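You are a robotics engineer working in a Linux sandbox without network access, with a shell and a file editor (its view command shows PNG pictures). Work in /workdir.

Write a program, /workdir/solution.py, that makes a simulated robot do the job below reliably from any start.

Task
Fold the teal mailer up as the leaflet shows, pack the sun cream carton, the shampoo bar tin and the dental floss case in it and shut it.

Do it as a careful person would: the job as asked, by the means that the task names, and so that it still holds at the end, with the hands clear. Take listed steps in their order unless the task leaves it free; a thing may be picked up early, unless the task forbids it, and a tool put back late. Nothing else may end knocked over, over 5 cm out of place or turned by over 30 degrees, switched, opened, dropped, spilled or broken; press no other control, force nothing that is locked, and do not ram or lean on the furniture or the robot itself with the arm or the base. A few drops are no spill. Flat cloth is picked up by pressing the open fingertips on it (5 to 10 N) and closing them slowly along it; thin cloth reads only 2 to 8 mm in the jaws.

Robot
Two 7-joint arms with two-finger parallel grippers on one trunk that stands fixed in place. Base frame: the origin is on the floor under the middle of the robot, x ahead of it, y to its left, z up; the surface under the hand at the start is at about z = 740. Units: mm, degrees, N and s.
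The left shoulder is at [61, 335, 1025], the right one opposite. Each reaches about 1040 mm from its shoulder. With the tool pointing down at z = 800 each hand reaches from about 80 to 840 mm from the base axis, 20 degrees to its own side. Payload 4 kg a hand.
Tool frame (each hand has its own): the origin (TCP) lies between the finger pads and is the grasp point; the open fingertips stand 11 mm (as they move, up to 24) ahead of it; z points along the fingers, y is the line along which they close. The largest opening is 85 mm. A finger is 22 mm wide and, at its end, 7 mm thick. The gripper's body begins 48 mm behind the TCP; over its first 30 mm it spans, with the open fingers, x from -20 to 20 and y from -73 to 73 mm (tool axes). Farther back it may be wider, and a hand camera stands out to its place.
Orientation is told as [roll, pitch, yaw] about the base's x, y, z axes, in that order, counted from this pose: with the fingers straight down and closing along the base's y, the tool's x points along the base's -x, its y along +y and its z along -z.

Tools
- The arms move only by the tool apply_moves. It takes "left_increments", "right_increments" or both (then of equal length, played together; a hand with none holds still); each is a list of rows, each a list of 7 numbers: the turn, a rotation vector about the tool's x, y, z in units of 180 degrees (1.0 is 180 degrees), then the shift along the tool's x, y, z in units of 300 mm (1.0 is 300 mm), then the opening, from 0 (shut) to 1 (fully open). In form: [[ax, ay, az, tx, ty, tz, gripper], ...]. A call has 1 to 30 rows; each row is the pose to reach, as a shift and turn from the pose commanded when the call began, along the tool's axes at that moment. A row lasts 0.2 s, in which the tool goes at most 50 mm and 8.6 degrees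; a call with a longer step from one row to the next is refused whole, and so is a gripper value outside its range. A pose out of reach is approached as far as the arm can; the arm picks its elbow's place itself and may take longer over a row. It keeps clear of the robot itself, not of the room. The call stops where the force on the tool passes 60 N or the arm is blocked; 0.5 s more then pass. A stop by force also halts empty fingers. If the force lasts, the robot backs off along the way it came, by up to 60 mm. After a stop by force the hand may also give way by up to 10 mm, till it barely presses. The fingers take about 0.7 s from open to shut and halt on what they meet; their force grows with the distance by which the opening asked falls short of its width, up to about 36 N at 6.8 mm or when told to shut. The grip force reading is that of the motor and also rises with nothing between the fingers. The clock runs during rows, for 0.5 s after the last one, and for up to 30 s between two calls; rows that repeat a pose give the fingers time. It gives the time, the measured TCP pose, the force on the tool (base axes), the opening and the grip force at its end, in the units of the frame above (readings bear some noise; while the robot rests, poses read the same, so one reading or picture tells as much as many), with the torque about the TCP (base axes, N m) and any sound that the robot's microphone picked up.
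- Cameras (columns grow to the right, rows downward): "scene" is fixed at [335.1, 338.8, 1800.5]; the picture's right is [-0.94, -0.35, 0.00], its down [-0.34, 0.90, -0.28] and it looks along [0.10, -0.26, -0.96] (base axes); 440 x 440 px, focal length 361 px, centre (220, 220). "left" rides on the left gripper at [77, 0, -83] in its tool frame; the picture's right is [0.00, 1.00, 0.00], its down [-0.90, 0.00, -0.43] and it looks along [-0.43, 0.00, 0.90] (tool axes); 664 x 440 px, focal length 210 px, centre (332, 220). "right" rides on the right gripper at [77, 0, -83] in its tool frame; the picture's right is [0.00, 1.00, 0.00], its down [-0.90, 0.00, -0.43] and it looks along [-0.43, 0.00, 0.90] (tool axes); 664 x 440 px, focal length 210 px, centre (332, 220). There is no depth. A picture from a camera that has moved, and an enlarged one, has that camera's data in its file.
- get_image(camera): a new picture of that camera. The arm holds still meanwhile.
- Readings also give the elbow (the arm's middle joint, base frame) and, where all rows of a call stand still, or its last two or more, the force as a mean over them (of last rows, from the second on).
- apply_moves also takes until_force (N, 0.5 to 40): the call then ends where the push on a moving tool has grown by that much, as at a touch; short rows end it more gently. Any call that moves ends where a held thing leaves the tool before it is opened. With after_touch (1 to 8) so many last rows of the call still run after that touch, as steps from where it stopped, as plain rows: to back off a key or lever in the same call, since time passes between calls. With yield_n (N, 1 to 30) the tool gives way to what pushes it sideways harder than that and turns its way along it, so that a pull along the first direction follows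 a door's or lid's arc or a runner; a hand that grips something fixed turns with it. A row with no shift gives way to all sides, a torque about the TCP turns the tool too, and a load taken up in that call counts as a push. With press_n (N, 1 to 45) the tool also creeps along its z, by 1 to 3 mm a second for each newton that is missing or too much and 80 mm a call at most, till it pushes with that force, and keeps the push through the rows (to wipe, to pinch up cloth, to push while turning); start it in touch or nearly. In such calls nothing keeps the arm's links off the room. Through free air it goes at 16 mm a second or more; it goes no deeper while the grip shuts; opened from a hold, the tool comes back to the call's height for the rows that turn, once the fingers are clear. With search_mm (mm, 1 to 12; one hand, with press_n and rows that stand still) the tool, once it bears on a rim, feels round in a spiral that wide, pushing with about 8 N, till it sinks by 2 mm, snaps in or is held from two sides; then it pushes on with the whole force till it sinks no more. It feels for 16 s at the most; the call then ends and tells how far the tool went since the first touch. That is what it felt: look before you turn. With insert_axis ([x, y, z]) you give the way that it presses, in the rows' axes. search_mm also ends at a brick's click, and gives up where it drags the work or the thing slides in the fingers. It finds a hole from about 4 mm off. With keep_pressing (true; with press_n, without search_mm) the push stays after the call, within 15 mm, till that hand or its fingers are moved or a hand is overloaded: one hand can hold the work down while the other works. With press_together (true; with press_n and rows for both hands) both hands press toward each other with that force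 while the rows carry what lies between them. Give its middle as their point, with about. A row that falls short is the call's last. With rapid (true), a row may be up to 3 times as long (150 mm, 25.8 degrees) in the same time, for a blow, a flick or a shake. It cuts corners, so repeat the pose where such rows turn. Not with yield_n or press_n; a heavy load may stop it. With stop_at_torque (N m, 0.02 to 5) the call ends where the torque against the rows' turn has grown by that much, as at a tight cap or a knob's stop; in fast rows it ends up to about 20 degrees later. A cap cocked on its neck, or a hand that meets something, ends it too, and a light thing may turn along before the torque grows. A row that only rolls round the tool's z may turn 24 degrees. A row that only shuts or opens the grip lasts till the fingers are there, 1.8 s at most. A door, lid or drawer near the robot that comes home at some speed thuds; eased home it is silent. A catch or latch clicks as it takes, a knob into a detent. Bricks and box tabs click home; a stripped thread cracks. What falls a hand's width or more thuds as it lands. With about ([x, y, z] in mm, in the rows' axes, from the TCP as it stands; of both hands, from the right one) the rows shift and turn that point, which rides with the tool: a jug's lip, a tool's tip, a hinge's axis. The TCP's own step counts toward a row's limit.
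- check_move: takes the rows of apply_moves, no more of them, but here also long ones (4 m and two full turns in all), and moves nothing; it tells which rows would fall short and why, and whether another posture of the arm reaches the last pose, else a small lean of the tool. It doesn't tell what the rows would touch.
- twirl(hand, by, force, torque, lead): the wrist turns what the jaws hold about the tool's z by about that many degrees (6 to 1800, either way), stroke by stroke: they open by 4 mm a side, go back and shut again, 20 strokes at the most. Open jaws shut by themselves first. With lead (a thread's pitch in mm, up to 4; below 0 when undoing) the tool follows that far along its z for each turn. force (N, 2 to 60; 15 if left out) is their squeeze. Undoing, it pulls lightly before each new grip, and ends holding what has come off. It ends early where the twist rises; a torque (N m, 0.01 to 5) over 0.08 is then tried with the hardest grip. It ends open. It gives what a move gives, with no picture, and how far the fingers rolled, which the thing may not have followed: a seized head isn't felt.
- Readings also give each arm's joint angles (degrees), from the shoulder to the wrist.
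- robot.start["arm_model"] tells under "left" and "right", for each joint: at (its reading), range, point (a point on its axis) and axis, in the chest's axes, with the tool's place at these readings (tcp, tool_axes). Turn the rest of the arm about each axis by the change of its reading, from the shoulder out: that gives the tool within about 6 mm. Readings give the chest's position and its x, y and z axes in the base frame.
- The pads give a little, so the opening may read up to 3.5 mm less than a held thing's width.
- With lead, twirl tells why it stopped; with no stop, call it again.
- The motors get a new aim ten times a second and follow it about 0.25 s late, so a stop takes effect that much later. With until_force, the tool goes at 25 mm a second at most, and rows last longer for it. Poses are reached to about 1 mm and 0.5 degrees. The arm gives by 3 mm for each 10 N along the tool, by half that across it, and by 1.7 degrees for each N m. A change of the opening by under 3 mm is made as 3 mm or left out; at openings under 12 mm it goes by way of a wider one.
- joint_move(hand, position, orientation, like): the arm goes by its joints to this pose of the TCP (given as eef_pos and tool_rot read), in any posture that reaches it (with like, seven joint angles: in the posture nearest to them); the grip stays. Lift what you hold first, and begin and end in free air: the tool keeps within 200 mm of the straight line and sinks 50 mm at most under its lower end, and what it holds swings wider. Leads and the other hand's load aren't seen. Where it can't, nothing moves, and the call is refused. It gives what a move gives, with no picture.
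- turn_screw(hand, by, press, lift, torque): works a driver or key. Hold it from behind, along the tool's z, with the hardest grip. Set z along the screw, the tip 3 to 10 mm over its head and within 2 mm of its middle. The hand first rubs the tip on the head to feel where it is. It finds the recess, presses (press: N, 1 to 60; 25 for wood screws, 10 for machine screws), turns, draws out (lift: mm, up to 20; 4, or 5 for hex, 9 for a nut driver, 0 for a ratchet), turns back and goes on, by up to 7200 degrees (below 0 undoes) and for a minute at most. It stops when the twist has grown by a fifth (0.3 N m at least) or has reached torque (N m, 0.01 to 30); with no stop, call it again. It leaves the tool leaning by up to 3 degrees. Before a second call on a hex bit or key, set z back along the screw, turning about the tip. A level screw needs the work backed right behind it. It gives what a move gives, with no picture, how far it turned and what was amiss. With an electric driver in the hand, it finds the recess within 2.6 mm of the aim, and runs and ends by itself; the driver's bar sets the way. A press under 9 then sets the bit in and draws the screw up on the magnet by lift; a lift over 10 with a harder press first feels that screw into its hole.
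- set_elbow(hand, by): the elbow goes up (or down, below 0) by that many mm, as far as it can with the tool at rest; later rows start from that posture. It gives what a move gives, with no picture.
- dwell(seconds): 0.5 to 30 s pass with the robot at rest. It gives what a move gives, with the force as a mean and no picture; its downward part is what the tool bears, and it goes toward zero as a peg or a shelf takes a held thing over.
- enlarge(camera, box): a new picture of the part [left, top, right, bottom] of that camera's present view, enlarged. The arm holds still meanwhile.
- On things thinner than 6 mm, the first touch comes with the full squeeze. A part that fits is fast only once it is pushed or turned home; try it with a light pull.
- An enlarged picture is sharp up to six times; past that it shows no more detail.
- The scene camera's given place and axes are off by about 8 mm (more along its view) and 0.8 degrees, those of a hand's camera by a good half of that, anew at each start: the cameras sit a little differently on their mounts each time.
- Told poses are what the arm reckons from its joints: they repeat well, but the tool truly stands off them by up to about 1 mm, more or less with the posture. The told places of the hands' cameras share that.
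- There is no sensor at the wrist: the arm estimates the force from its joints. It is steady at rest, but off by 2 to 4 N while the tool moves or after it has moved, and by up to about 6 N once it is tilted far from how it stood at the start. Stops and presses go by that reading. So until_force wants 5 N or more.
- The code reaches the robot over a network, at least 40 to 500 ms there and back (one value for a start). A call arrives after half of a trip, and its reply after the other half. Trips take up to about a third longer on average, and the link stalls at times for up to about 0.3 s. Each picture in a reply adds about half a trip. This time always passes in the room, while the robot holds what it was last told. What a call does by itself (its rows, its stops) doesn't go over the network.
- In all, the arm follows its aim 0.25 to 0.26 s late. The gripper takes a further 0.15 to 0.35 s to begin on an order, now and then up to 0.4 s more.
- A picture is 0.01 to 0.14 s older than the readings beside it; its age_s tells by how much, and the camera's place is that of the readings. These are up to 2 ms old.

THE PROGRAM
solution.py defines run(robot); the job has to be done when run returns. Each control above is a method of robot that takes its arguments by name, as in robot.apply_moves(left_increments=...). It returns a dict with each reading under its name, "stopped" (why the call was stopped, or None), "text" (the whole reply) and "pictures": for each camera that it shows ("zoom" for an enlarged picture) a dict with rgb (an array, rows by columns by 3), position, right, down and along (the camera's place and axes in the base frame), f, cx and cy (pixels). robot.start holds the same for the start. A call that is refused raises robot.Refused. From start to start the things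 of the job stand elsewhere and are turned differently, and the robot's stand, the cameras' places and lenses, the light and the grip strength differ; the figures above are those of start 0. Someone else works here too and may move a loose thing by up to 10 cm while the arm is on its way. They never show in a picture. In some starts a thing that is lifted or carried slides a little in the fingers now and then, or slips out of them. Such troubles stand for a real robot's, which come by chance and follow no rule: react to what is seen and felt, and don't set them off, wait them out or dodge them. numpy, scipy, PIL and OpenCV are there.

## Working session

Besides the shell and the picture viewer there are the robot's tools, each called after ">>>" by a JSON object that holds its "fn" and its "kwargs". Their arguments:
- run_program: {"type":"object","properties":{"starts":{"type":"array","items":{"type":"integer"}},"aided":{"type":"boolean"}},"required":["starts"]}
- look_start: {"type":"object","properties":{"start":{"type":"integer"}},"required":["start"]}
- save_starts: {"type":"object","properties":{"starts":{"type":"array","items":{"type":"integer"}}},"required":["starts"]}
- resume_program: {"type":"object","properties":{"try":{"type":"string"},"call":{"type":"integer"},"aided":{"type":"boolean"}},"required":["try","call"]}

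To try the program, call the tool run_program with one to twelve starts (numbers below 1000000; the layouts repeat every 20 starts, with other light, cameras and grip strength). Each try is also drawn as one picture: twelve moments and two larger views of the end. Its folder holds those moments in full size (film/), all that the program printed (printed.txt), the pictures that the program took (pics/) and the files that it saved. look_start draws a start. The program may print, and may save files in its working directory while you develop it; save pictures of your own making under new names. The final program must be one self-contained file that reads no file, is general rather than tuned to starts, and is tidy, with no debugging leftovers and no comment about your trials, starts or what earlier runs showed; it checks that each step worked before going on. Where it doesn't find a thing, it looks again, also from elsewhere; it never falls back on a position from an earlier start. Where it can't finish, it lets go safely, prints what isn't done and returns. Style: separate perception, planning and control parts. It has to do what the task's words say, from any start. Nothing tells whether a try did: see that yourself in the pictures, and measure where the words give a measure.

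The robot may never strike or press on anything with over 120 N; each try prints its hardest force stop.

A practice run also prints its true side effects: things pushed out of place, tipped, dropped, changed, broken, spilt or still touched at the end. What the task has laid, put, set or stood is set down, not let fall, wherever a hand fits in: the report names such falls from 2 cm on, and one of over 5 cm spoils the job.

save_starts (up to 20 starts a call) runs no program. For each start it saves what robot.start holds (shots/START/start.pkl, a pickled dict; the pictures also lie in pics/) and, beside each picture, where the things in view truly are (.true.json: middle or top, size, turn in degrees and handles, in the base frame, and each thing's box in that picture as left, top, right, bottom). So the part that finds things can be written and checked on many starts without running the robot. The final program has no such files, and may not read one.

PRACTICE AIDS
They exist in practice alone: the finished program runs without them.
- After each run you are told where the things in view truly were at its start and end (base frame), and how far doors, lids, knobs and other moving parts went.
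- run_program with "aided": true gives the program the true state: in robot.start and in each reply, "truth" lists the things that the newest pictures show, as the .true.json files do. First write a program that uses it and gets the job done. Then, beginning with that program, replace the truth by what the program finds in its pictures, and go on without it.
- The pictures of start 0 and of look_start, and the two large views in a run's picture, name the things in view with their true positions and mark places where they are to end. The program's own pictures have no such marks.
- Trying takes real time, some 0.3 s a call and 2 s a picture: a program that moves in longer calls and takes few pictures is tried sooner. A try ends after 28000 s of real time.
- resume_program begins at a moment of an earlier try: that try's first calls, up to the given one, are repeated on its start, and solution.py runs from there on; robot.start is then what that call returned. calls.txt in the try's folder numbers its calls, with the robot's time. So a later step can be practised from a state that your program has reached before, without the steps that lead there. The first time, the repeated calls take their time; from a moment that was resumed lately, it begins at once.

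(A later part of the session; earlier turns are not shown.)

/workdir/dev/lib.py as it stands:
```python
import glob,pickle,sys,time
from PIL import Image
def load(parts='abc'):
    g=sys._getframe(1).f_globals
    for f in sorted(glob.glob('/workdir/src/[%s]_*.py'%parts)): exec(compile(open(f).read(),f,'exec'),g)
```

```bash
cd /workdir/src; cat b_perception.py
```

```text
# ======================================================================================
# Perception: models are fitted to the outlines of coloured patches in the hands' pictures
# ======================================================================================

COARSE = 4   # pixels to a cell in the coarse search


class View:
    """A picture, white-balanced on the table, with the robot's own parts masked out."""

    def __init__(self, picture, side, robot_balls, mount_error):
        self.side = side
        self.focal, self.centre = picture["f"], np.array([picture["cx"], picture["cy"]]) - 0.5
        axes = np.column_stack([picture["right"], picture["down"], picture["along"]])
        self.told = pose(Rotation.from_matrix(axes).as_matrix(), picture["position"])
        self.remount(mount_error)
        rgb = cv2.GaussianBlur(np.asarray(picture["rgb"], np.float32), (0, 0), 0.7)
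        self.size = np.array(rgb.shape[1::-1])
        self.free = self._free_of(robot_balls)
        self.rgb = rgb / self._table_colour(rgb)
        mask, strength = teal(*np.moveaxis(self.rgb, 2, 0))
        self.teal, self.teal_strength = mask.astype(np.uint8), np.maximum(strength, 0)
        self.votes = cv2.resize((2.0 * self.teal - 1) * self.free, tuple(self.size // COARSE),
                                interpolation=cv2.INTER_AREA)

    def remount(self, error):
        """Correct the camera's told pose by a turn (3 angles) and a shift in its own axes."""
        self.camera = self.told @ pose(Rotation.from_rotvec(error[:3], degrees=True).as_matrix(), error[3:])
        self._to_camera = inverse(self.camera)

    def project(self, points):
        local = apply(self._to_camera, points)
        return self.centre + self.focal * local[..., :2] / np.maximum(local[..., 2:], 10.0)

    def on_plane(self, pixels, z):
        """Where the rays of these pixels meet a level plane."""
        flat = (np.asarray(pixels, float) - self.centre) / self.focal
        rays = np.concatenate([flat, np.ones_like(flat[..., :1])], axis=-1) @ self.camera[:3, :3].T
        return self.camera[:3, 3] + rays * (z - self.camera[2, 3]) / np.minimum(rays[..., 2:], -0.05)

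    def _free_of(self, balls):
        free = np.ones(self.size[::-1], np.uint8)
        directions = np.array([[cos(a) * cos(b), sin(a) * cos(b), sin(b)]
                               for a in range(0, 360, 45) for b in (-80, -40, 0, 40, 80)])
        for ball in balls:
            centre, radius = ball[:3], ball[3]
            if apply(self._to_camera, centre)[2] > radius:
                hull = cv2.convexHull(self.project(centre + radius * directions).astype(np.int32))
                cv2.fillConvexPoly(free, hull, 0)
        return cv2.erode(free, np.ones((7, 7), np.uint8))

    def _table_colour(self, rgb):
        pixels = rgb[self.free > 0][::5]
        top = pixels.max(axis=1)
        grey = pixels[(top - pixels.min(axis=1) < 0.33 * top) & (top > 0.4 * np.percentile(top, 95))]
        return np.median(grey if len(grey) > 100 else pixels, axis=0)


def sample(image, pixels):
    """Bilinear samples at an (n, m, 2) array of pixels; zero outside the picture."""
    return cv2.remap(image.astype(np.float32), pixels.astype(np.float32), None, cv2.INTER_LINEAR)


def excess(a, b):
    return (a - b) / (a + b + 0.08)


def teal(r, g, b):
    """Which pixels are teal, and a measure of it that falls off evenly across their border."""
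    return (excess(g, r) > 0.19) & (excess(b, r) > 0.15), g - r


def patches(mask, least):
    """The outer contours of a mask's patches that cover at least so many pixels."""
    contours, _ = cv2.findContours(mask.astype(np.uint8), cv2.RETR_EXTERNAL, cv2.CHAIN_APPROX_NONE)
    return [contour[:, 0] for contour in contours if cv2.contourArea(contour) >= least]


# ---- The mailer -----------------------------------------------------------------------

class Silhouette:
    """Both teal faces of every panel, with points along their borders."""

    def __init__(self, spacing=7.0):
        faces = [(index, np.array([(u, v, w) for u, v in panel.outline], float), normal)
                 for index, panel in enumerate(PANELS.values()) for w, normal in ((0, -W), (CARD, W))]
        self.panel = np.array([index for index, _, _ in faces])
        self.normals = np.array([normal for _, _, normal in faces])
        longest = max(len(corners) for _, corners, _ in faces)
        self.corners = np.array([np.pad(c, ((0, longest - len(c)), (0, 0)), "edge") for _, c, _ in faces])
        border = []
        for face, (_, corners, normal) in enumerate(faces):
            for a, b in zip(corners, np.roll(corners, -1, axis=0)):
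                outward = unit(np.cross(b - a, normal))
                outward *= np.sign(outward @ (a - corners.mean(axis=0)))
                count = max(1, round(np.linalg.norm(b - a) / spacing))
                border += [(face, a + (b - a) * (k + 0.5) / count, unit(b - a), outward) for k in range(count)]
        self.border_face, self.border, self.tangent, self.outward = map(np.array, zip(*border))

    def places(self, state):
        """Each face's place in the base frame."""
        return (frame_of(state) @ np.array(list(folded(state).values())))[self.panel]

    def border_points(self, places, chosen=slice(None), offset=0.0):
        places = places[self.border_face[chosen]]
        return np.einsum("nij,nj->ni", places[:, :3, :3], self.border[chosen] + offset) + places[:, :3, 3]

    def draw(self, places, view, scale=1):
        """The mailer's mask in a view, and which faces look toward the camera."""
        corners = np.einsum("fij,fnj->fni", places[:, :3, :3], self.corners) + places[:, None, :3, 3]
        normals = np.einsum("fij,fj->fi", places[:, :3, :3], self.normals)
        facing = np.sum(normals * (view.camera[:3, 3] - corners[:, 0]), axis=1) > 0
        mask = np.zeros(view.size[::-1] // scale, np.uint8)
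        for polygon in (((view.project(corners[facing]) + 0.5) / scale - 0.5) * 16).astype(np.int32):
            cv2.fillConvexPoly(mask, polygon, 1, shift=4)
        return mask, facing


MAILER = Silhouette()
Outline = namedtuple("Outline", "view chosen normals found expected")


def find_outline(state, view, reach):
    """Pair points of the model's silhouette with the teal border within `reach` pixels."""
    places = MAILER.places(state)
    drawn, facing = MAILER.draw(places, view)
    chosen = np.flatnonzero(facing[MAILER.border_face])
    pixels, ahead, beyond = (view.project(MAILER.border_points(places, chosen, offset))
                             for offset in (0.0, MAILER.tangent[chosen], MAILER.outward[chosen]))
    normals = (ahead - pixels)[:, ::-1] * [1, -1]
    normals /= np.linalg.norm(normals, axis=1, keepdims=True) + 1e-9
    normals *= np.where(np.sum(normals * (beyond - pixels), axis=1) < 0, -1, 1)[:, None]

    def across(image, offsets):
        return sample(image, pixels[:, None] + offsets[..., None] * normals[:, None])

    clear = (across(drawn, np.array([2.0, 4.0, 6.0])).max(axis=1) < 0.3) \
        & (across(view.free, np.array([-5.0, 0.0, 5.0])).min(axis=1) > 0.9)
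    offsets = np.arange(-reach, reach + 1.0)
    inside = across(view.teal, offsets) > 0.5
    steps = inside[:, :-1] & ~inside[:, 1:] & (across(view.free, offsets)[:, 1:] > 0.9)
    middles = offsets[:-1] + 0.5
    near = middles[np.argmin(np.where(steps, np.abs(middles), np.inf), axis=1)]
    fine = near[:, None] + np.arange(-3.0, 3.1, 0.5)
    fall = np.maximum(-np.diff(across(view.teal_strength, fine), axis=1), 0) ** 2 + 1e-12
    border = np.sum(fall * (fine[:, 1:] - 0.25), axis=1) / fall.sum(axis=1)
    good = clear & steps.any(axis=1)
    return Outline(view, chosen[good], normals[good], (pixels + border[:, None] * normals)[good], clear.sum())


def outline_errors(state, outlines):
    places = MAILER.places(state)
    return np.concatenate([np.sum(o.normals * (o.view.project(MAILER.border_points(places, o.chosen)) - o.found), axis=1)
                           for o in outlines])


def robust_step(errors_at, values, prior, spread, scale):
    """One Gauss-Newton step that discounts errors beyond `scale` and keeps near a prior."""
    errors = errors_at(values)
    slopes = np.column_stack([(errors_at(values + 0.05 * e) - errors) / 0.05 for e in np.eye(len(values))])
    step = np.zeros(len(values))
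    for _ in range(4):
        weights = 0.3 / (1 + ((errors + slopes @ step) / scale) ** 2) ** 2
        step = np.linalg.solve(slopes.T @ (slopes * weights[:, None]) + np.diag(spread ** -2.0),
                               (prior - values) / spread ** 2 - slopes.T @ (weights * errors))
    return values + step


def support(state, views):
    """The share of the silhouette that lies on the teal border."""
    outlines = [find_outline(state, view, 4) for view in views]
    close = np.sum(np.abs(outline_errors(state, outlines)) < 1.6)
    return close / (sum(o.expected for o in outlines) + 8)


def refine(state, spreads, views, reaches=(12, 8, 5, 4, 3)):
    """Fit the values named in `spreads` to the outlines, each within about its spread."""
    names = list(spreads)
    prior = values = np.array([state.get(name, 0.0) for name in names], float)
    for reach in reaches:
        outlines = [find_outline({**state, **dict(zip(names, values))}, view, reach) for view in views]
        values = robust_step(lambda x: outline_errors({**state, **dict(zip(names, x))}, outlines),
                             values, prior, np.array(list(spreads.values()), float), reach / 2.5)
    return {**state, **dict(zip(names, values))}


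def calibrate(state, views):
    """Fit the flat mailer's place together with both cameras' mounting errors."""
    def unpack(x):
        mounts = {LEFT: x[3:9], RIGHT: x[9:15]}
        for view in views:
            view.remount(mounts[view.side])
        return {**state, "x": x[0], "y": x[1], "yaw": x[2]}, mounts

    prior = values = np.array([state["x"], state["y"], state["yaw"]] + [0.0] * 12)
    spread = np.array([50, 50, 20] + [0.4, 0.4, 0.4, 4, 4, 4] * 2)
    for reach in (12, 8, 6, 4, 3, 3):
        outlines = [find_outline(unpack(values)[0], view, reach) for view in views]
        values = robust_step(lambda x: outline_errors(unpack(x)[0], outlines),
                             values, prior, spread, reach / 2.5)
    return unpack(values)


def overlap(state, views):
    """Teal cells that the model covers, less the others that it covers."""
    places = MAILER.places(state)
    return sum(view.votes[MAILER.draw(places, view, COARSE)[0] > 0].sum() for view in views)


def slide_into_place(state, views, strides=(32, 16, 8)):
    """Shift and turn the model, in ever shorter strides, while its overlap grows."""
    best = overlap(state, views)
    for stride in strides:
        for _ in range(8):
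            trials = [{**state, name: state[name] + sign * size}
                      for name, size in (("x", stride), ("y", stride), ("yaw", stride / 3)) for sign in (1, -1)]
            scores = [overlap(trial, views) for trial in trials]
            if max(scores) <= best:
                break
            best, state = max(scores), trials[int(np.argmax(scores))]
    return state


def swing_into_place(state, creases, views):
    """Give these creases the angles that overlap best, if they are clearly others.

    The first is tried against all the rest together, since one bend can make up for another; then each alone.
    """
    def sweep(trials):
        best = max(({**state, **trial} for trial in trials), key=lambda trial: overlap(trial, views))
        return best if overlap(best, views) > overlap(state, views) + 10 else state

    if len(creases) > 1:
        first, *rest = creases
        state = sweep({first: a, **dict.fromkeys(rest, b)} for a in range(0, 91, 15) for b in range(0, 91, 15))
    for name in creases:
        state = sweep({name: angle} for angle in range(-30, 121, 10))
    return state


def fit_mailer(state, views, doubtful=()):
    """The mailer's state and its support, starting from a guess; `doubtful` creases may be far off."""
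    spreads = {"x": 30, "y": 30, "yaw": 10}
    spreads.update({name: 3 for name in PANELS if state.get(name)})
    spreads.update({name: 8 for name in doubtful})
    rough = state
    for _ in range(2 if doubtful else 1):
        rough = swing_into_place(slide_into_place(rough, views), doubtful, views)
    fits = [refine(start, spreads, views) for start in (state, rough)]
    supports = [support(fit, views) for fit in fits]
    best = int(supports[1] > supports[0] + 0.01)
    return fits[best], supports[best]


def find_mailer(state, views, doubtful=()):
    """Like fit_mailer, but from any place: starts at each view's largest teal patch."""
    starts = []
    for view in views:
        found = patches(view.teal & view.free, 1500)
        if found:
            middle = view.on_plane(max(found, key=cv2.contourArea), TABLE + 20).mean(axis=0)
            starts += [{**state, "x": middle[0] - 60 * cos(yaw), "y": middle[1] - 60 * sin(yaw), "yaw": float(yaw)}
                       for yaw in range(-150, 181, 30)]
    if not starts:
        return state, 0.0
    starts.sort(key=lambda start: -overlap(start, views))
    rough = max((slide_into_place(start, views) for start in starts[:4]), key=lambda s: overlap(s, views))
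    return fit_mailer(rough, views, doubtful)


def ear_angles(state, views):
    """The angles of those ears whose brown cut edge shows as a line across the teal."""
    hues = [excess(view.rgb[..., 1], view.rgb[..., 0]) for view in views]

    def contrast(name, angle):
        corners = np.array([(u, v, CARD / 2) for u, v in PANELS[name].outline[1:4]])
        edge = apply(frame_of(state) @ folded({**state, name: angle})[name], chain(corners, 10)[2:])
        total = 0.0
        for view, hue in zip(views, hues):
            pixels = view.project(edge)
            lines = pixels[:, None] + np.outer([-4, 0, 4], unit((pixels[-1] - pixels[0])[::-1] * [1, -1]))
            before, on, after = sample(hue, lines).T
            total += np.mean((np.minimum(before, after) - on) * (sample(view.free, lines).min(axis=1) > 0.9))
        return total

    showing = [ear for side in HAND for ear in ears(side) if state.get(ear) and state.get(wall(side)[0], 0) < 60]
    best = {ear: max((contrast(ear, angle), angle) for angle in range(40, 125, 2)) for ear in showing}
    return {ear: angle for ear, (score, angle) in best.items() if score > 0.12}


def find_table_edge(views, y):
    """The x of the table's front edge near this y: where the grey top ends in something darker."""
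    xs, found = np.arange(420.0, 150.0, -1.0), []
    lines = np.stack(np.broadcast_arrays(xs, y + np.arange(-400.0, 401.0, 10.0)[:, None], TABLE), axis=-1)
    for view in views:
        pixels = view.project(lines)
        for rgb, free in zip(sample(view.rgb, pixels), sample(view.free, pixels)):
            light = rgb.min(axis=1)
            grey = (light > 0.85 * rgb.max(axis=1)) & (light > 0.45)
            for i in np.flatnonzero(grey[12:-12] & (light[18:-6] < 0.6 * light[12:-12])) + 12:
                if grey[i - 12:i].all() and free[i - 12:i + 12].min() > 0.9 and rgb[i + 9, 1] < 0.7 * light[i]:
                    fall = np.maximum(-np.diff(light[i - 2:i + 12]), 0) ** 2
                    found.append(fall @ (xs[i - 2:i + 11] - 0.5) / fall.sum())
                    break
    found = np.array(found)
    agreeing = max((found[np.abs(found - x) < 4] for x in found), key=len, default=[])
    return float(np.median(agreeing)) if len(agreeing) >= 20 else None


# ---- The things to pack ---------------------------------------------------------------

BOARD = 6.0   # height of the board's floor


def purple(r, g, b):
    return excess(b, g)


def orange(r, g, b):
    return excess(r, g) * (g > b)


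def white(r, g, b):
    """Whiteness; the green band across the floss case, unlike larger teal patches, counts as white."""
    green = (excess(g, r) > 0.08).astype(np.uint8)
    _, labels, stats, _ = cv2.connectedComponentsWithStats(green)
    band = (green > 0) & (stats[labels, cv2.CC_STAT_AREA] < 1200)
    light = np.minimum(np.minimum(r, g), b)
    return np.where(band, cv2.dilate(light, np.ones((11, 11))), light)


# size: length, width, height; levels: thresholds on its colour; contrast: how far that stands out
Item = namedtuple("Item", "name size round colour levels contrast")
TIN = Item("shampoo bar tin", (53, 53, 19), True, purple, (0.08, 0.13, 0.18, 0.23), 0.12)
FLOSS = Item("dental floss case", (50, 44, 17), False, white, tuple(0.35 * 1.13 ** np.arange(14)), 0.14)
CARTON = Item("sun cream carton", (105, 36, 21), False, orange, (0.09, 0.12, 0.145, 0.17, 0.195, 0.22), 0.05)

# centre: x, y; heading: of its long side; size: as it lies; floor: height of what it lies on
Sighting = namedtuple("Sighting", "centre heading size floor misfit")


def floor_height(colours):
    """The height of what a thing lies on, told by the colours around it."""
    r, g, b = colours.T
    if np.mean(teal(r, g, b)[0]) > 0.5:
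        return CARD
    return BOARD if np.mean(excess(r, b) > 0.12) > 0.5 else 0.0


def sight_item(item, view):
    """All patches that have the item's colour and the size of one of its faces, best first."""
    strength = item.colour(*np.moveaxis(view.rgb, 2, 0))
    length, width, height = item.size
    ways_to_lie = ((length, width, height, 0.0), (length, height, width, 0.15), (width, height, length, 0.25))
    sightings = []
    for level in item.levels:
        mask = cv2.morphologyEx((strength > level).astype(np.uint8) & view.free, cv2.MORPH_OPEN, np.ones((3, 3)))
        for contour in patches(mask, 120):
            hull = cv2.convexHull(contour)[:, 0]
            if cv2.contourArea(hull) > 30000:
                continue
            inside = cv2.fillConvexPoly(np.zeros_like(mask), hull, 1)
            ring = cv2.dilate(inside, np.ones((11, 11))) > cv2.dilate(inside, np.ones((5, 5)))
            if np.median(strength[inside > 0]) - np.median(strength[ring]) < item.contrast:
                continue
            floor = floor_height(view.rgb[ring])
            for *size, oddness in ways_to_lie:
                outline = view.on_plane(hull, TABLE + floor + size[2])[:, :2].astype(np.float32)
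                centre, (a, b), angle = cv2.minAreaRect(outline)
                fill = cv2.contourArea(outline) / (a * b) / (np.pi / 4 if item.round and not oddness else 1)
                misfit = abs(np.log(max(a, b) / size[0])) + abs(np.log(min(a, b) / size[1])) + 2 * abs(1 - fill) + oddness
                sightings.append(Sighting(np.array(centre), angle + 90 * (b > a), tuple(size), floor, misfit))
    return sorted((s for s in sightings if s.misfit < 0.65), key=lambda s: s.misfit)


def outline_points(seen):
    """Points on a thing's top."""
    length, width, height = seen.size
    grid = [(a * length, b * width, seen.floor + height) for a in np.linspace(-0.45, 0.45, 9) for b in (-0.45, 0, 0.45)]
    return apply(on_table(*seen.centre, seen.heading), grid)


def covers_card(seen, view):
    """Whether something hides the teal card at this place; unlike its colour, that shows through glare."""
    points = outline_points(seen._replace(size=(0.7 * seen.size[0], 0.7 * seen.size[1], seen.size[2])))
    return sample(view.teal, view.project(points)[None]).mean() < 0.45


class Eyes:
    """Takes pictures with the hands' cameras and keeps their calibration."""

    def __init__(self, arms):
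        self.arms = arms
        self.mounts = {side: np.zeros(6) for side in HAND}

    def view(self, side):
        balls = []
        for arm in HAND:
            tool = self.arms.tool(arm)
            joints = [SHOULDER[arm], self.arms.read(arm, "elbow"), apply(tool, -WRIST * W)]
            balls += [gripper_balls(tool, self.arms.width(arm)), chain([(*p, 58) for p in joints], 8)]
        return View(self.arms.picture(side), side, np.vstack(balls), self.mounts[side])
```

```bash
cd /workdir/dev; ls; cat mk.py; cat ed.py; cat c1.py; cat sm; cat lg; cat inj1.py
```

```text
c1.py
e1.py
e10.py
e11.py
e12.py
e13.py
e14.py
e15.py
e16.py
e17.py
e18.py
e2.py
e3.py
e4.py
e5.py
e6.py
e7.py
e8.py
e9.py
ear1.py
ed.py
edge.py
ev.py
ev2.py
gortho.py
inj1.py
kin.py
kin2.py
lay.py
lg
lg.sh
lib.py
lv.py
mk.py
mk.sh
mock.py
mock2.py
model.py
mont.py
ortho.py
p1.py
p2.py
p3.py
pk1.py
q.txt
rv.py
sm
st.py
st2.py
t1.py
tail.py
x1.py
xlib.py
z1.py
import sys,glob,pickle,ast,time
# mk.py [final] [stop=NAME] [from=RUN:NAME] [norec] [extra.py]
src=''.join(open(f).read() for f in sorted(glob.glob('/workdir/src/[a-e]_*.py')))
if 'final' not in sys.argv:
    src+=open('/workdir/dev/tail.py').read()
    for a in sys.argv[1:]:
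        if a.startswith('stop='): src+='STOP=%r\n'%a[5:]
        if a=='norec': src+='REC=False\n'
        if a.endswith('.py'): src+=open('/workdir/dev/'+a).read()
        if a.startswith('from='):
            r,n=a[5:].split(':'); d=glob.glob('/workdir/runs/%s*'%r)[0]; S=pickle.load(open(d+'/states.pkl','rb')); k=[k for k in S if n in k][0]
            src+='RESUME=%r\n'%((k,)+S[k],); print('resume',d.split('/')[-1],S[k][0])
ast.parse(src); open('/workdir/solution.py','w').write(src); print(time.strftime('%T'),src.count('\n'),'lines')
def sub(f,a,b,count=1):
    p='/workdir/src/'+[n for n in('a_geometry.py','b_perception.py','c_plan.py','d_control.py','e_job.py') if n[0]==f][0]; s=open(p).read()
    assert a in s,('missing',a[:60]); assert count==0 or s.count(a)==count,('count',s.count(a),a[:60]); open(p,'w').write(s.replace(a,b))
def cut(f,a,b,new):
    p='/workdir/src/'+[n for n in('a_geometry.py','b_perception.py','c_plan.py','d_control.py','e_job.py') if n[0]==f][0]; s=open(p).read()
    i=s.index(a); j=s.index(b,i+1) if b else len(s); open(p,'w').write(s[:i]+new+s[j:])
from lib import *; load()
box=dict(x=420,y=200,yaw=0,front=90,back=90,lid=-22,**{n:90 for s in HAND for n in ears(s)+wall(s)})
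pts=MAILER.border_points(MAILER.places(box))
a=opened(raised(item_grasp((592,-62),TABLE+6,95,44,20),32),44)
b=opened(moved(frame_of(box),plan_place(FLOSS,44)[0][0]),44)
for sh in np.linspace(0,1,6):
    w=between(a,b,sh); B=gripper_balls(w.tool,44); d=np.linalg.norm(B[:,None,:3]-pts,axis=2)-B[:,3:]
    i,j=np.unravel_index(d.argmin(),d.shape); print(round(sh,1),round(d.min()),'ball',i,list(PANELS)[MAILER.panel[MAILER.border_face[j]]])
#!/bin/bash
# short summary of a run
for d in /workdir/runs/$1*; do echo "$(basename $d): $(grep -h '^== end' $d/log.txt | cut -c8-220)"; grep -h '^!!\|thud\|passed its limit\|blocked' $d/log.txt | cut -c1-170; done
#!/bin/bash
# lg RUN [regex]
for d in /workdir/runs/$1*; do echo "## $(basename $d)"; grep -E "${2:-LOOK|SEE|== end|!!|stopped}" $d/log.txt | cut -c1-${W:-160}; done
_pr=plan_roll; _cuts={RIGHT:[5],LEFT:[7]}
class _Boom(list):
    pass
_play=Arms.play
def plan_roll(side,bent):
    r=_pr(side,bent)
    if _cuts[side]: r=r[:_cuts[side].pop(0)]+['boom']
    return r
def _p(self,strokes,frame=np.eye(4),**o):
    for s in strokes:
        if s=='boom': raise Mishap('injected')
        _play(self,[s],frame,**o)
Arms.play=_p
_pk=Job.pick
def _pick(self,item):
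    w=_pk(self,item); self.sight_items(); return w
Job.pick=_pick
```

```bash
cd /workdir/dev; cat mock2.py; cat tail.py 2>/dev/null | head -150; ls /workdir /workdir/runs/042* | head -80
```

```text
import sys,json
from lib import *
ns={}; exec(open('xlib.py').read()+open('model.py').read(),ns); Kin=ns['Kin']
load('abcde')
EDGES=[222,250,255,222,315,250,207,235,285,290,270,300,300,240,270,262,262,285,295,210]
def truth(s):
    d={}
    for f in glob.glob(f'/workdir/shots/{s%20}/pics/*.true.json'):
        for t in json.load(open(f))['things']: d[t['name']]=t
    return d
class Mock:
    class Refused(Exception): pass
    def __init__(s,start):
        st=pickle.load(open(f'/workdir/shots/{start}/start.pkl','rb')); s.start=st
        s.K={h:Kin(st['arm_model'][h]) for h in('left','right')}
        s.q={h:np.array(st[h+'_joint angles']) for h in s.K}; s.cmd={h:s.K[h].fk(s.q[h])[:2] for h in s.K}; s.g={h:1. for h in s.K}; s.t=0; s.n=0
    def reply(s):
        r={'t':s.t,'stopped':None,'text':'','heard':'click click'}
        for h in s.K:
            p,R,_,_=s.K[h].fk(s.q[h]); r.update({h+'_eef_pos':p,h+'_tool_rot':ns['R2rpy'](R),h+'_wrist_force':[0,0,0],h+'_width':s.g[h]*85,h+'_joint angles':s.q[h]})
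        return r
    def apply_moves(s,left_increments=None,right_increments=None,**kw):
        I={h:v for h,v in(('left',left_increments),('right',right_increments)) if v is not None}; c0=dict(s.cmd); worst={}; aa=hh=tb=999; bx=(999,); s.n+=1
        f=sys._getframe(1); names=[]
        while f:
            if isinstance(f.f_locals.get('self'),Job) and f.f_code.co_name not in('play','run','attempt','<lambda>'): names.append(f.f_code.co_name)
            f=f.f_back
        box=s.job.box; n=len(next(iter(I.values())))
        if box: pl=folded(box); F=frame_of(box)
        for i in range(n):
            for h,rows in I.items():
                r=np.array(rows[i]); p0,R0=c0[h]; s.cmd[h]=(p0+R0@r[3:6]*300,R0@Rotation.from_rotvec(r[:3]*np.pi).as_matrix()); s.g[h]=r[6]
                K=s.K[h]; s.q[h],ok=K.ik(s.cmd[h],s.q[h],it=16,margin=0,centre=1.)
                sl=K.slack(s.q[h]) if ok else -1
                if sl<worst.get(h,(99,))[0]: worst[h]=(sl,i,s.q[h].round())
            s.t+=.2; B={}; H={}
            for h in s.K:
                a,ra=ns['arm_pts'](s.K[h],s.q[h]); b,rb,k=H[h]=ns['hand_pts'](s.cmd[h],85*s.g[h]); B[h]=(a,ra,np.vstack([a,b[k>1]]),np.r_[ra,rb[k>1]])
                if h in I:
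                    m=k>0; tb=min(tb,(b[m,2]-rb[m]).min()-740)
                    step=np.linalg.norm(np.array(I[h][i][3:6])-(I[h][i-1][3:6] if i else 0))*300
                    if box and (step>31 or names[0]=='park') and HAND.get(s.job.holder)!=h:
                        for pn,T in pl.items(): bx=min(bx,((ns['pdist'](apply(inverse(F@T),b),PANELS[pn].outline)-rb-1.5).min(),pn,i,h))
            for h,o in(('left','right'),('right','left')): aa=min(aa,(np.linalg.norm(B[h][0][:,None]-B[o][2],axis=2)-B[h][1][:,None]-B[o][3]).min())
            hh=min(hh,(np.linalg.norm(H['left'][0][:,None]-H['right'][0],axis=2)-H['left'][1][:,None]-H['right'][1]).min())
        out=['slack %s %.0f row %d %s'%((h,)+w) for h,w in worst.items() if w[0]<3]+['arms %.0f'%aa]*int(aa<20)+['hands %.0f'%hh]*int(hh<6)+['table %.0f'%tb]*int(tb<1)+(['box %.0f %s row %d %s'%bx] if bx[0]<8 else [])
        if out: print(s.n,'/'.join(names[::-1]),'(%d)'%n,' | '.join(out))
        s.t+=.5; return s.reply()
    def joint_move(s,hand,position,orientation,like=None):
        print('jump',hand) if s.n else 0
        s.cmd[hand]=(np.array(position),ns['rpy2R'](orientation)); s.q[hand],ok=s.K[hand].ik(s.cmd[hand],like); return s.reply()
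    def dwell(s,seconds): return s.reply()
def setup(start):
    m=Mock(start); j=m.job=Job(m); T=truth(start); t=T['teal mailer']
    def survey(): [j.arms.jump(s,HOME[s],HOME_POSTURE[s]) for s in HAND]; j.table_edge=EDGES[start%20]; j.box=dict(x=t['centre'][0],y=t['centre'][1],yaw=t['yaw']+90); return True
    def look(e=None,**k): j.park(); j.box.update(e or {}); return j.box
    def grip(side,w): j.arms.play([stroke(side,[opened(j.arms.aim[side],w)])]); j.arms.loaded.add(side); return True
    def sight():
        for it in PLACES:
            if it.name in T and it not in j.items: q=T[it.name]; j.items[it]=Sighting(np.array(q['centre'][:2]),q['yaw']+90*(it is FLOSS),it.size,6,0)
            if it not in j.items: j.items[it]=Sighting(np.array([500.,-200+70*len(j.items)]),0,it.size,6,0)
        return set(PLACES)
    pack=j.pack
    j.arms.has=lambda *a:True; j.eyes.view=lambda s:None; globals()['covers_card']=lambda *a:True
    def _pack(it):
        pack(it); j.items[it]=j.items[it]._replace(centre=apply(frame_of(j.box),[*PLACES[it],0])[:2],floor=3); return True
    j.survey,j.look,j.arms.grip,j.sight_items,j.pack=survey,look,grip,sight,_pack
    return m,j
if __name__=='__main__':
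    only=[a for a in sys.argv[1:] if not a.isdigit()]
    for a in sys.argv[1:]:
        if a.isdigit():
            print('start',a); m,j=setup(int(a))
            if only: st=j.steps(); j.steps=lambda:st[:int(only[0][1:])]
            j.run(); print(m.n,'calls',round(m.t),'s')


# ---------------- dev tail
import pickle, sys, time
SH={'teal mailer back wall':'back','teal mailer front wall':'front','teal mailer lid':'lid','teal mailer tuck flap':'tuck'}
for _s in ('left','right'):
    for _n in ('back ear','front ear','outer wall','wall top','inner wall'): SH['teal mailer %s %s'%(_s,_n)]=_s+' '+_n
    SH['teal mailer %s lid wing'%_s]=_s+' wing'
def short(n): return n[0].upper() if ' ' not in n else n[0]+{'back ear':'BE','front ear':'FE','outer wall':'O','wall top':'W','inner wall':'I','wing':'G'}[n.split(' ',1)[1]]
def P(*a):
    with open('log.txt','a') as f: print(*a,file=f)
def I(v): return '['+' '.join('%d'%round(x) for x in v)+']'
class Spy:
    def __init__(s,r): s.r=r; s.start=r.start; s.Refused=r.Refused; s.T={}; s.n=0; s.note(r.start)
    def note(s,r):
        for t in r.get('truth') or []: s.T[t['name']]=t
    def __getattr__(s,n):
        def f(**k):
            r=getattr(s.r,n)(**k); s.n+=1; s.note(r); return r
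        return f
    def state(s):
        m=s.T.get('teal mailer')
        if not m: return None
        return dict(x=m['centre'][0],y=m['centre'][1],yaw=wrap(m['yaw']+90),tilt=m['tilt'],**{SH[n]:t['now'] for n,t in s.T.items() if n in SH})
RESUME=None
def run(robot):
    spy=Spy(robot); job=Job(spy); arms=job.arms; last={}; rec=[]; cur=[]; states={}
    def caller():
        f=sys._getframe(2); names=[]
        while f:
            n=f.f_code.co_name
            if isinstance(f.f_locals.get('self'),Job) and n not in('play','run','attempt','<lambda>'): names.append(n)
            f=f.f_back
        return names[0] if names else ''
    send=arms._send
    def _send(rows,**o):
        st=send(rows,**o); F=inverse(frame_of(job.box)) if job.box else np.eye(4); out=[]
        for s in rows[0]:
            e=np.linalg.norm(difference(rows[-1][s].tool,arms.tool(s))[0]); q=arms.read(s,'joint angles')
            out.append('%s%s F%s w%.0f%s%s'%(HAND[s][0].upper(),I(apply(F@arms.tool(s),tip_reach(min(85,arms.width(s)))*W)),I(F[:3,:3]@arms.read(s,'wrist_force')),arms.width(s),' e%.0f'%e if e>4 else '',' q'+I(q) if (np.array([175,126,175,145,175,117,175])-np.abs(q)).min()<3 or arms.twisted(s) else ''))
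        t=spy.state()
        if t and job.box:
            t['pos']=I([*apply(F,[t['x'],t['y'],TABLE])[:2],wrap(t['yaw']-job.box['yaw']),t['tilt']])
            for k,v in t.items():
                if k in PANELS and abs(v-last.get(k,0))>=2: out.append('%s=%.0f'%(short(k),v)); last[k]=v
            if t['pos']!=last.get('pos'): out.append(t['pos']); last['pos']=t['pos']
        if RIGHT in arms.loaded and arms.width(RIGHT)>10:
            for n,t in spy.T.items():
                if any(k in n for k in('tin','floss','carton')):
                    o=apply(inverse(arms.tool(RIGHT)),t['centre'])
                    if np.linalg.norm(o)<60: out.append('inhand%s t%s'%(I(o),t.get('tilt')))
        P('%d %s'%(spy.n,caller()),*out,arms.reading.get('heard') or '',(st or '')[:75]); return st
    arms._send=_send
    view=job.eyes.view
    def _view(s):
        pic=arms.picture; got=[]
        arms.picture=lambda s:(got.append(pic(s)),got[0])[1]
        v=view(s); arms.picture=pic
        cur.append(dict(side=s,pic=dict(got[0]),free=np.packbits(v.free),mount=job.eyes.mounts[s],truth=dict(spy.T),n=spy.n)); return v
    job.eyes.view=_view
    def spied(fn):
        def f(state,views,doubtful=(),*a,**k):
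            t0=time.process_time(); b,sh=fn(state,views,doubtful,*a,**k); t=spy.state()
            if sys._getframe(1).f_code.co_name=='find_mailer': return b,sh
            rec.append(dict(tag=caller(),guess=dict(state),doubtful=list(doubtful),views=cur[-len(views):],truth=t,holder=job.holder,fit=dict(b),aim=[arms.aim[s].tool for s in HAND]))
            if t and 'x' in b:
                F=inverse(frame_of(t)); e=apply(F,[b['x'],b['y'],TABLE])
                P('%d LOOK %s %d: s%.2f err[%.1f %.1f %.1f]'%(spy.n,fn.__name__[:4],len(views),sh,e[0],e[1],wrap(b['yaw']-t['yaw'])),*['%s=%.0f/%.0f'%(short(k),b.get(k,0),t[k]) for k in PANELS if k in t and (k in doubtful or abs(b.get(k,0)-t[k])>5)],'%.1fs'%(time.process_time()-t0))
            else: P('%d LOOK %s %d: s%.2f'%(spy.n,fn.__name__[:4],len(views),sh),I([b.get(k,0) for k in('x','y','yaw')]),*['%s=%.0f'%(short(k),b.get(k,0)) for k in doubtful])
            return b,sh
        return f
    g=globals(); keep={k:g[k] for k in('fit_mailer','find_mailer')}
    for k in keep: g[k]=spied(keep[k])
    keep['ear_angles']=ea=g['ear_angles']
    def _ea(b,v):
        r=ea(b,v); t=spy.state() or {}
        if r: P('   EARS',*['%s=%.0f/%.0f'%(short(k),a,t.get(k,0)) for k,a in r.items()])
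        return r
    g['ear_angles']=_ea
    sight=job.sight_items
    def _sight(*a,**k):
        r=sight(*a,**k); rec.append(dict(tag='items',views=cur[-1:]))
        P('%d SEE'%spy.n,*['%s m%.2f %s h%.0f f%d'%(i.name[:5],job.items[i].misfit,I(job.items[i].centre-(spy.T[i.name]['centre'][:2] if i.name in spy.T else 0)),job.items[i].heading,job.items[i].floor) for i in r]); return r
    job.sight_items=_sight
    att=job.attempt
    def _att(name,*a):
        if STOP and name.startswith(STOP): raise SystemExit
        states[name]=(spy.n,pickle.dumps(dict(job={k:v for k,v in vars(job).items() if k in('box','holder','table_edge')},mounts=job.eyes.mounts,aim={s:tuple(w) for s,w in arms.aim.items()},loaded=arms.loaded),0))
        pickle.dump(states,open('states.pkl','wb'))
        P('==',name,'call',spy.n,'t=%.0f'%arms.reading['t'],'edge',job.table_edge and round(job.table_edge)); return att(name,*a)
    job.attempt=_att
    if RESUME:
        name,spy.n,d=RESUME; d=pickle.loads(d); vars(job).update(d['job']); job.eyes.mounts=d['mounts']; arms.aim={s:Way(*w) for s,w in d['aim'].items()}; arms.loaded=d['loaded']
        all_=job.steps(); job.steps=lambda:all_[[n[0] for n in all_].index(name):]
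    pr=print
    g['print']=lambda *a,**k:(pr(*a,**k) if k else (pr(*a),P('!!',*a)))
    try: job.run()
    except SystemExit: pass
    finally:
        g.update(keep); del g['print']
        P('== end t=%.0f'%arms.reading['t'],spy.state() and ' '.join('%s=%.0f'%(short(k),v) for k,v in spy.state().items() if k in PANELS),*[n[:5]+I(apply(inverse(frame_of(spy.state())),t['centre'])) for n,t in spy.T.items() if spy.state() and any(k in n for k in('tin','floss','carton'))])
        if REC: pickle.dump(rec,open('rec.pkl','wb'))
STOP=None; REC=True
/workdir:
dev
pics
runs
shots
solution.py
src
start0

/workdir/runs/042_start11:
calls.txt
film
film.png
log.txt
pics
printed.txt
rec.pkl
solution.py
states.pkl

/workdir/runs/042_start12:
calls.txt
film
film.png
log.txt
pics
printed.txt
rec.pkl
solution.py
states.pkl

/workdir/runs/042_start13:
calls.txt
film
film.png
log.txt
pics
printed.txt
rec.pkl
solution.py
states.pkl

/workdir/runs/042_start14:
calls.txt
film
film.png
log.txt
pics
printed.txt
rec.pkl
solution.py
states.pkl

/workdir/runs/042_start15:
calls.txt
film
film.png
log.txt
pics
printed.txt
rec.pkl
solution.py
states.pkl

/workdir/runs/042_start16:
calls.txt
film
film.png
log.txt
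pics
printed.txt
rec.pkl
solution.py
states.pkl

/workdir/runs/042_start17:
calls.txt
film
film.png
log.txt
```

```bash
cd /workdir/runs; grep -l "slipped out\|left the tool" 03[3-9]*/log.txt 04*/log.txt | head -30; for f in $(grep -l "^!!.*pack" 03[3-9]*/log.txt 04*/log.txt); do echo "## $f"; grep -B2 "^!!.*pack" $f | cut -c1-170 | head -8; done | head -90
```

```text
035_start2/log.txt
036_start19/log.txt
036_start6/log.txt
037_start1/log.txt
037_start3/log.txt
037_start4/log.txt
038_start0/log.txt
038_start2/log.txt
038_start7/log.txt
041_start2/log.txt
042_start11/log.txt
042_start13/log.txt
042_start14/log.txt
042_start15/log.txt
042_start17/log.txt
042_start18/log.txt
042_start9/log.txt
## 035_start2/log.txt
170 pack R[1 -111 220] F[-2 2 0] w85  
171 SEE denta m0.23 [-181 349] h39 f3
!! Could not pack the shampoo bar tin: it does not look right
--
179 find R[-41 -529 289] F[0 1 1] w85  
180 SEE sun c m0.32 [-11 -3] h4 f6
!! Could not pack the shampoo bar tin: it is nowhere to be seen
--
## 036_start19/log.txt
255 park R[-240 -3 233] F[3 0 -4] w85  
257 LOOK fit_ 2: s0.92 err[-0.4 -0.1 -0.2] L=91/91 T=87/89 lG=90/89 rG=90/90 0.2s
!! The mailer is folded, packed and shut.
## 036_start6/log.txt
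189 pick R[-69 -414 116] F[-1 3 2] w35  
190 pack R[4 -156 111] F[0 2 1] w0 e145 thud stopped in row 16 (right hand): the held thing left the tool; the commanded
!! Could not pack the sun cream carton: stopped in row 16 (right hand): the held thing left the tool; the commanded pose is now the measured one
--
210 pick R[5 -214 109] F[-1 2 0] w35  
211 pack R[4 -229 109] F[0 2 0] w19 e188 thud stopped in row 7 (right hand): the held thing left the tool; the commanded 
!! Could not pack the sun cream carton: stopped in row 7 (right hand): the held thing left the tool; the commanded pose is now the measured one
--
## 037_start0/log.txt
234 back_off R[-65 -64 100] F[-2 0 0] w15  
235 back_off R[-64 -65 217] F[-1 1 0] w15  
!! Not done: lock the left wall, slide the mailer over for packing, pack the shampoo bar tin, pack the dental floss case, pack the sun cream carton, fold the tuck flap, f
## 037_start1/log.txt
177 pick R[129 -486 40] F[-1 -1 2] w70  
178 pick R[130 -486 24] F[1 0 3] w71 e8  stopped in row 6 (right hand): the force on the tool changed by as much as 
!! Could not pack the dental floss case: the fingers missed it
--
276 park R[-242 -2 233] F[0 -2 -3] w85  
278 LOOK fit_ 2: s0.93 err[-1.9 0.5 0.2] L=90/91 T=88/89 lG=90/89 rBE=84/90 rFE=84/90 rG=90/89 0.2s
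!! The mailer is folded, packed and shut.
## 037_start3/log.txt
164 pick R[8 -372 44] F[-1 0 -2] w74  
165 pick R[10 -373 27] F[0 0 -1] w74 e11  stopped in row 6 (right hand): the force on the tool changed by as much as 
!! Could not pack the shampoo bar tin: the fingers missed it
--
277 park R[-242 -3 234] F[0 1 -5] w85  
279 LOOK fit_ 2: s0.91 err[-1.0 1.9 0.6] L=90/91 T=91/89 lG=90/89 rG=90/89 0.2s
!! The mailer is folded, packed and shut.
## 037_start4/log.txt
262 park R[-241 -4 233] F[0 2 2] w85  
264 LOOK fit_ 2: s0.89 err[-0.8 -1.0 0.8] L=90/91 T=91/89 lG=90/89 rG=90/89 0.2s
!! The mailer is folded, packed and shut.
## 037_start5/log.txt
263 park R[-242 -6 233] F[2 0 0] w85  
265 LOOK fit_ 2: s0.90 err[0.0 0.4 -0.5] L=90/91 T=88/89 lG=90/89 rG=90/89 0.2s
!! The mailer is folded, packed and shut.
## 037_start7/log.txt
271 back_off R[-65 -65 100] F[-1 0 1] w15  
272 back_off R[-65 -66 217] F[-1 0 -2] w15  
!! Not done: lock the left wall, slide the mailer over for packing, pack the shampoo bar tin, pack the dental floss case, pack the sun cream carton, fold the tuck flap, f
## 038_start0/log.txt
269 park R[-242 -2 233] F[1 1 -1] w85  
271 LOOK fit_ 2: s0.88 err[-0.4 0.0 -0.1] L=90/91 T=90/89 lG=90/89 rG=90/89 0.2s
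!! The mailer is folded, packed and shut.
## 038_start10/log.txt
169 pick R[85 -434 42] F[-1 0 0] w73  
170 pick R[86 -433 26] F[-1 1 4] w73 e10  stopped in row 6 (right hand): the force on the tool changed by as much as 
!! Could not pack the shampoo bar tin: the fingers missed it
--
282 park R[-242 -4 234] F[0 1 0] w85  
284 LOOK fit_ 2: s0.91 err[0.3 0.9 0.2] L=90/91 T=87/89 lG=90/89 rG=90/90 0.2s
!! The mailer is folded, packed and shut.
## 038_start2/log.txt
270 park R[-242 -3 234] F[-1 0 -2] w85  
272 LOOK fit_ 2: s0.93 err[0.1 -0.6 -0.2] L=90/91 T=88/89 lG=90/90 rG=90/89 0.2s
!! The mailer is folded, packed and shut.
## 038_start7/log.txt
269 park R[-243 -7 234] F[0 0 -1] w85  
271 LOOK fit_ 2: s0.89 err[-0.3 -0.5 -0.4] L=91/91 T=87/89 lG=90/90 rG=90/90 0.2s
!! The mailer is folded, packed and shut.
## 038_start8/log.txt
268 park R[-242 -4 234] F[2 3 2] w85  
270 LOOK fit_ 2: s0.90 err[0.1 0.6 -0.2] L=90/91 T=92/89 lG=90/89 rG=90/91 0.2s
!! The mailer is folded, packed and shut.
## 040_start2/log.txt
204 LOOK find 6: s0.10 err[154.1 18.9 -162.2] F=89/78 B=50/70 L=30/-19 lFE=88/77 rFE=84/69 rO=110/29 rW=25/22 rI=25/59 0.6s
!! Could not lock the right wall: the mailer is not where or as it should be
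!! Not done: lock the right wall, crease the left wall, lock the left wall, slide the mailer over for packing, pack the shampoo bar tin, pack the dental floss case, pack 
## 042_start11/log.txt
192 pick R[171 -394 42] F[-1 1 -2] w50 inhand[-2 0 17] t0  
193 pack R[75 -303 43] F[-1 2 -1] w39 e336  stopped in row 7 (right hand): the held thing left the tool; the commanded 
!! Could not pack the dental floss case: stopped in row 7 (right hand): the held thing left the tool; the commanded pose is now the measured one
--
291 park R[-241 -3 233] F[0 2 -3] w85  
293 LOOK fit_ 2: s0.89 err[-0.1 1.2 0.1] L=90/91 T=89/89 lG=90/90 rG=90/89 0.4s
!! The mailer is folded, packed and shut.
```

```bash
cd /workdir/runs; grep -A200 "== fold in the right wing" 042_start15/log.txt | cut -c1-170
```

```text
== fold in the right wing call 239 t=491 edge 262
240 fold_wing R[166 -149 106] F[2 -2 0] w85 [-2 0 0 0]  
241 fold_wing R[88 -59 131] F[3 -3 0] w70 L=-22 rG=139 [-2 1 1 0]  
242 fold_wing R[82 -52 133] F[2 -3 0] w15 rG=165 [-2 0 0 0]  
243 fold_wing R[82 -181 133] F[2 -1 0] w85 rG=97  
244 park R[1 -242 233] F[2 -1 0] w85  
245 LOOK fit_ 1: s0.80 err[0.6 1.2 -0.2] rG=88/97 0.1s
== fold in the left wing call 245 t=510 edge 262
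246 release L[-67 38 37] F[0 0 2] w42 [-1 -1 0 0]  
247 release L[-67 71 121] F[-1 1 1] w42  
248 park L[-1 242 234] F[-3 0 0] w85  
250 LOOK fit_ 2: s0.72 err[3.6 -0.9 0.3] rG=91/97 0.2s
251 hold R[-68 -39 40] F[3 -1 -1] w51 [-4 1 0 0]  
252 hold R[-68 -38 36] F[3 -1 -1] w3 [-2 1 1 0]  
253 fold_wing L[166 150 106] F[-3 0 -1] w85 [-2 2 1 0]  
254 fold_wing L[89 59 133] F[-2 4 1] w70 lG=139 [-2 1 0 0]  
255 fold_wing L[83 52 134] F[-4 2 1] w14 lG=166  
256 fold_wing L[83 182 134] F[-3 1 1] w85 lG=90 [-2 1 1 0]  
257 park L[2 241 233] F[-1 3 1] w85  
258 LOOK fit_ 1: s0.72 err[3.9 -2.2 0.5] lG=88/90 0.2s
== shut the lid call 258 t=536 edge 262
259 park L[27 182 233] F[-5 1 0] w85 [-4 2 -1 0]  
260 carry R[55 -130 37] F[0 0 4] w3 rI=92 rW=87 [19 -62 87 0]  
261 LOOK fit_ 1: s0.91 err[-1.4 0.2 0.1] 0.1s
262 release R[-65 -39 38] F[0 0 1] w42 [1 0 0 0]  
263 release R[-65 -73 121] F[-1 0 -1] w42  
264 park R[-241 -4 233] F[-1 -2 -1] w85  
266 LOOK fit_ 2: s0.88 err[-0.1 0.5 -0.2] 0.2s
267 shut L[112 1 86] F[1 3 2] w82 R[-77 1 50] F[-2 0 -1] w59 [0 -1 0 0]  
268 shut R[-71 1 51] F[-2 -2 0] w59  
269 shut L[84 1 88] F[1 3 1] w82 L=-11 [-1 -1 0 0]  
270 shut L[65 1 88] F[4 2 1] w82 L=7 [-1 0 0 0]  
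271 shut L[58 0 86] F[3 4 0] w83 L=21 [-1 -1 0 0]  
272 shut L[53 0 83] F[3 3 2] w83 L=34 [-2 -1 0 0]  
273 shut L[47 0 78] F[1 3 3] w79 L=49  
274 shut L[45 0 78] F[4 2 2] w76  
275 shut R[-85 0 155] F[-2 -1 0] w59  
276 shut R[-78 1 134] F[-2 -3 1] w60 L=52 T=75  
277 shut R[-66 1 121] F[-4 -1 2] w60 T=93 [-1 -1 0 0]  
278 shut R[-52 0 113] F[-5 -4 1] w60 T=110 [0 -1 0 0]  
279 shut L[46 0 76] F[4 1 1] w77 R[-53 0 97] F[-7 -2 3] w60 L=60 [3 0 0 0]  
280 shut L[44 0 74] F[4 2 4] w74 R[-54 0 95] F[-7 -2 2] w60 [3 -1 0 0]  
281 shut L[42 0 73] F[3 2 6] w72 R[-59 1 94] F[-4 -2 -1] w60 L=65 T=104 [2 -1 0 0]  
282 shut R[-127 0 141] F[-2 -3 -1] w59 [1 0 0 0]  
283 shut L[40 1 62] F[-2 2 2] w66 L=87 T=92 [-1 -1 0 0]  
284 shut L[40 1 61] F[0 3 7] w64 L=91 T=89 [0 -1 0 0]  
286 shut L[85 0 150] F[2 2 0] w66  
287 park L[240 6 234] F[-1 3 1] w84  
288 park R[-242 -5 234] F[0 -1 1] w85  
290 LOOK fit_ 2: s0.89 err[-1.0 -0.7 -0.4] L=90/91 T=88/89 lG=90/89 rG=90/97 0.3s
!! The mailer is folded, packed and shut.
== end t=592 B=91 lBE=90 L=91 lG=89 lO=90 T=89 lW=88 rBE=90 rG=97 lI=92 lFE=90 rI=92 rW=87 rO=90 rFE=90 F=89 sun c[8 -38 13] shamp[-11 28 12] denta[42 24 11]
```

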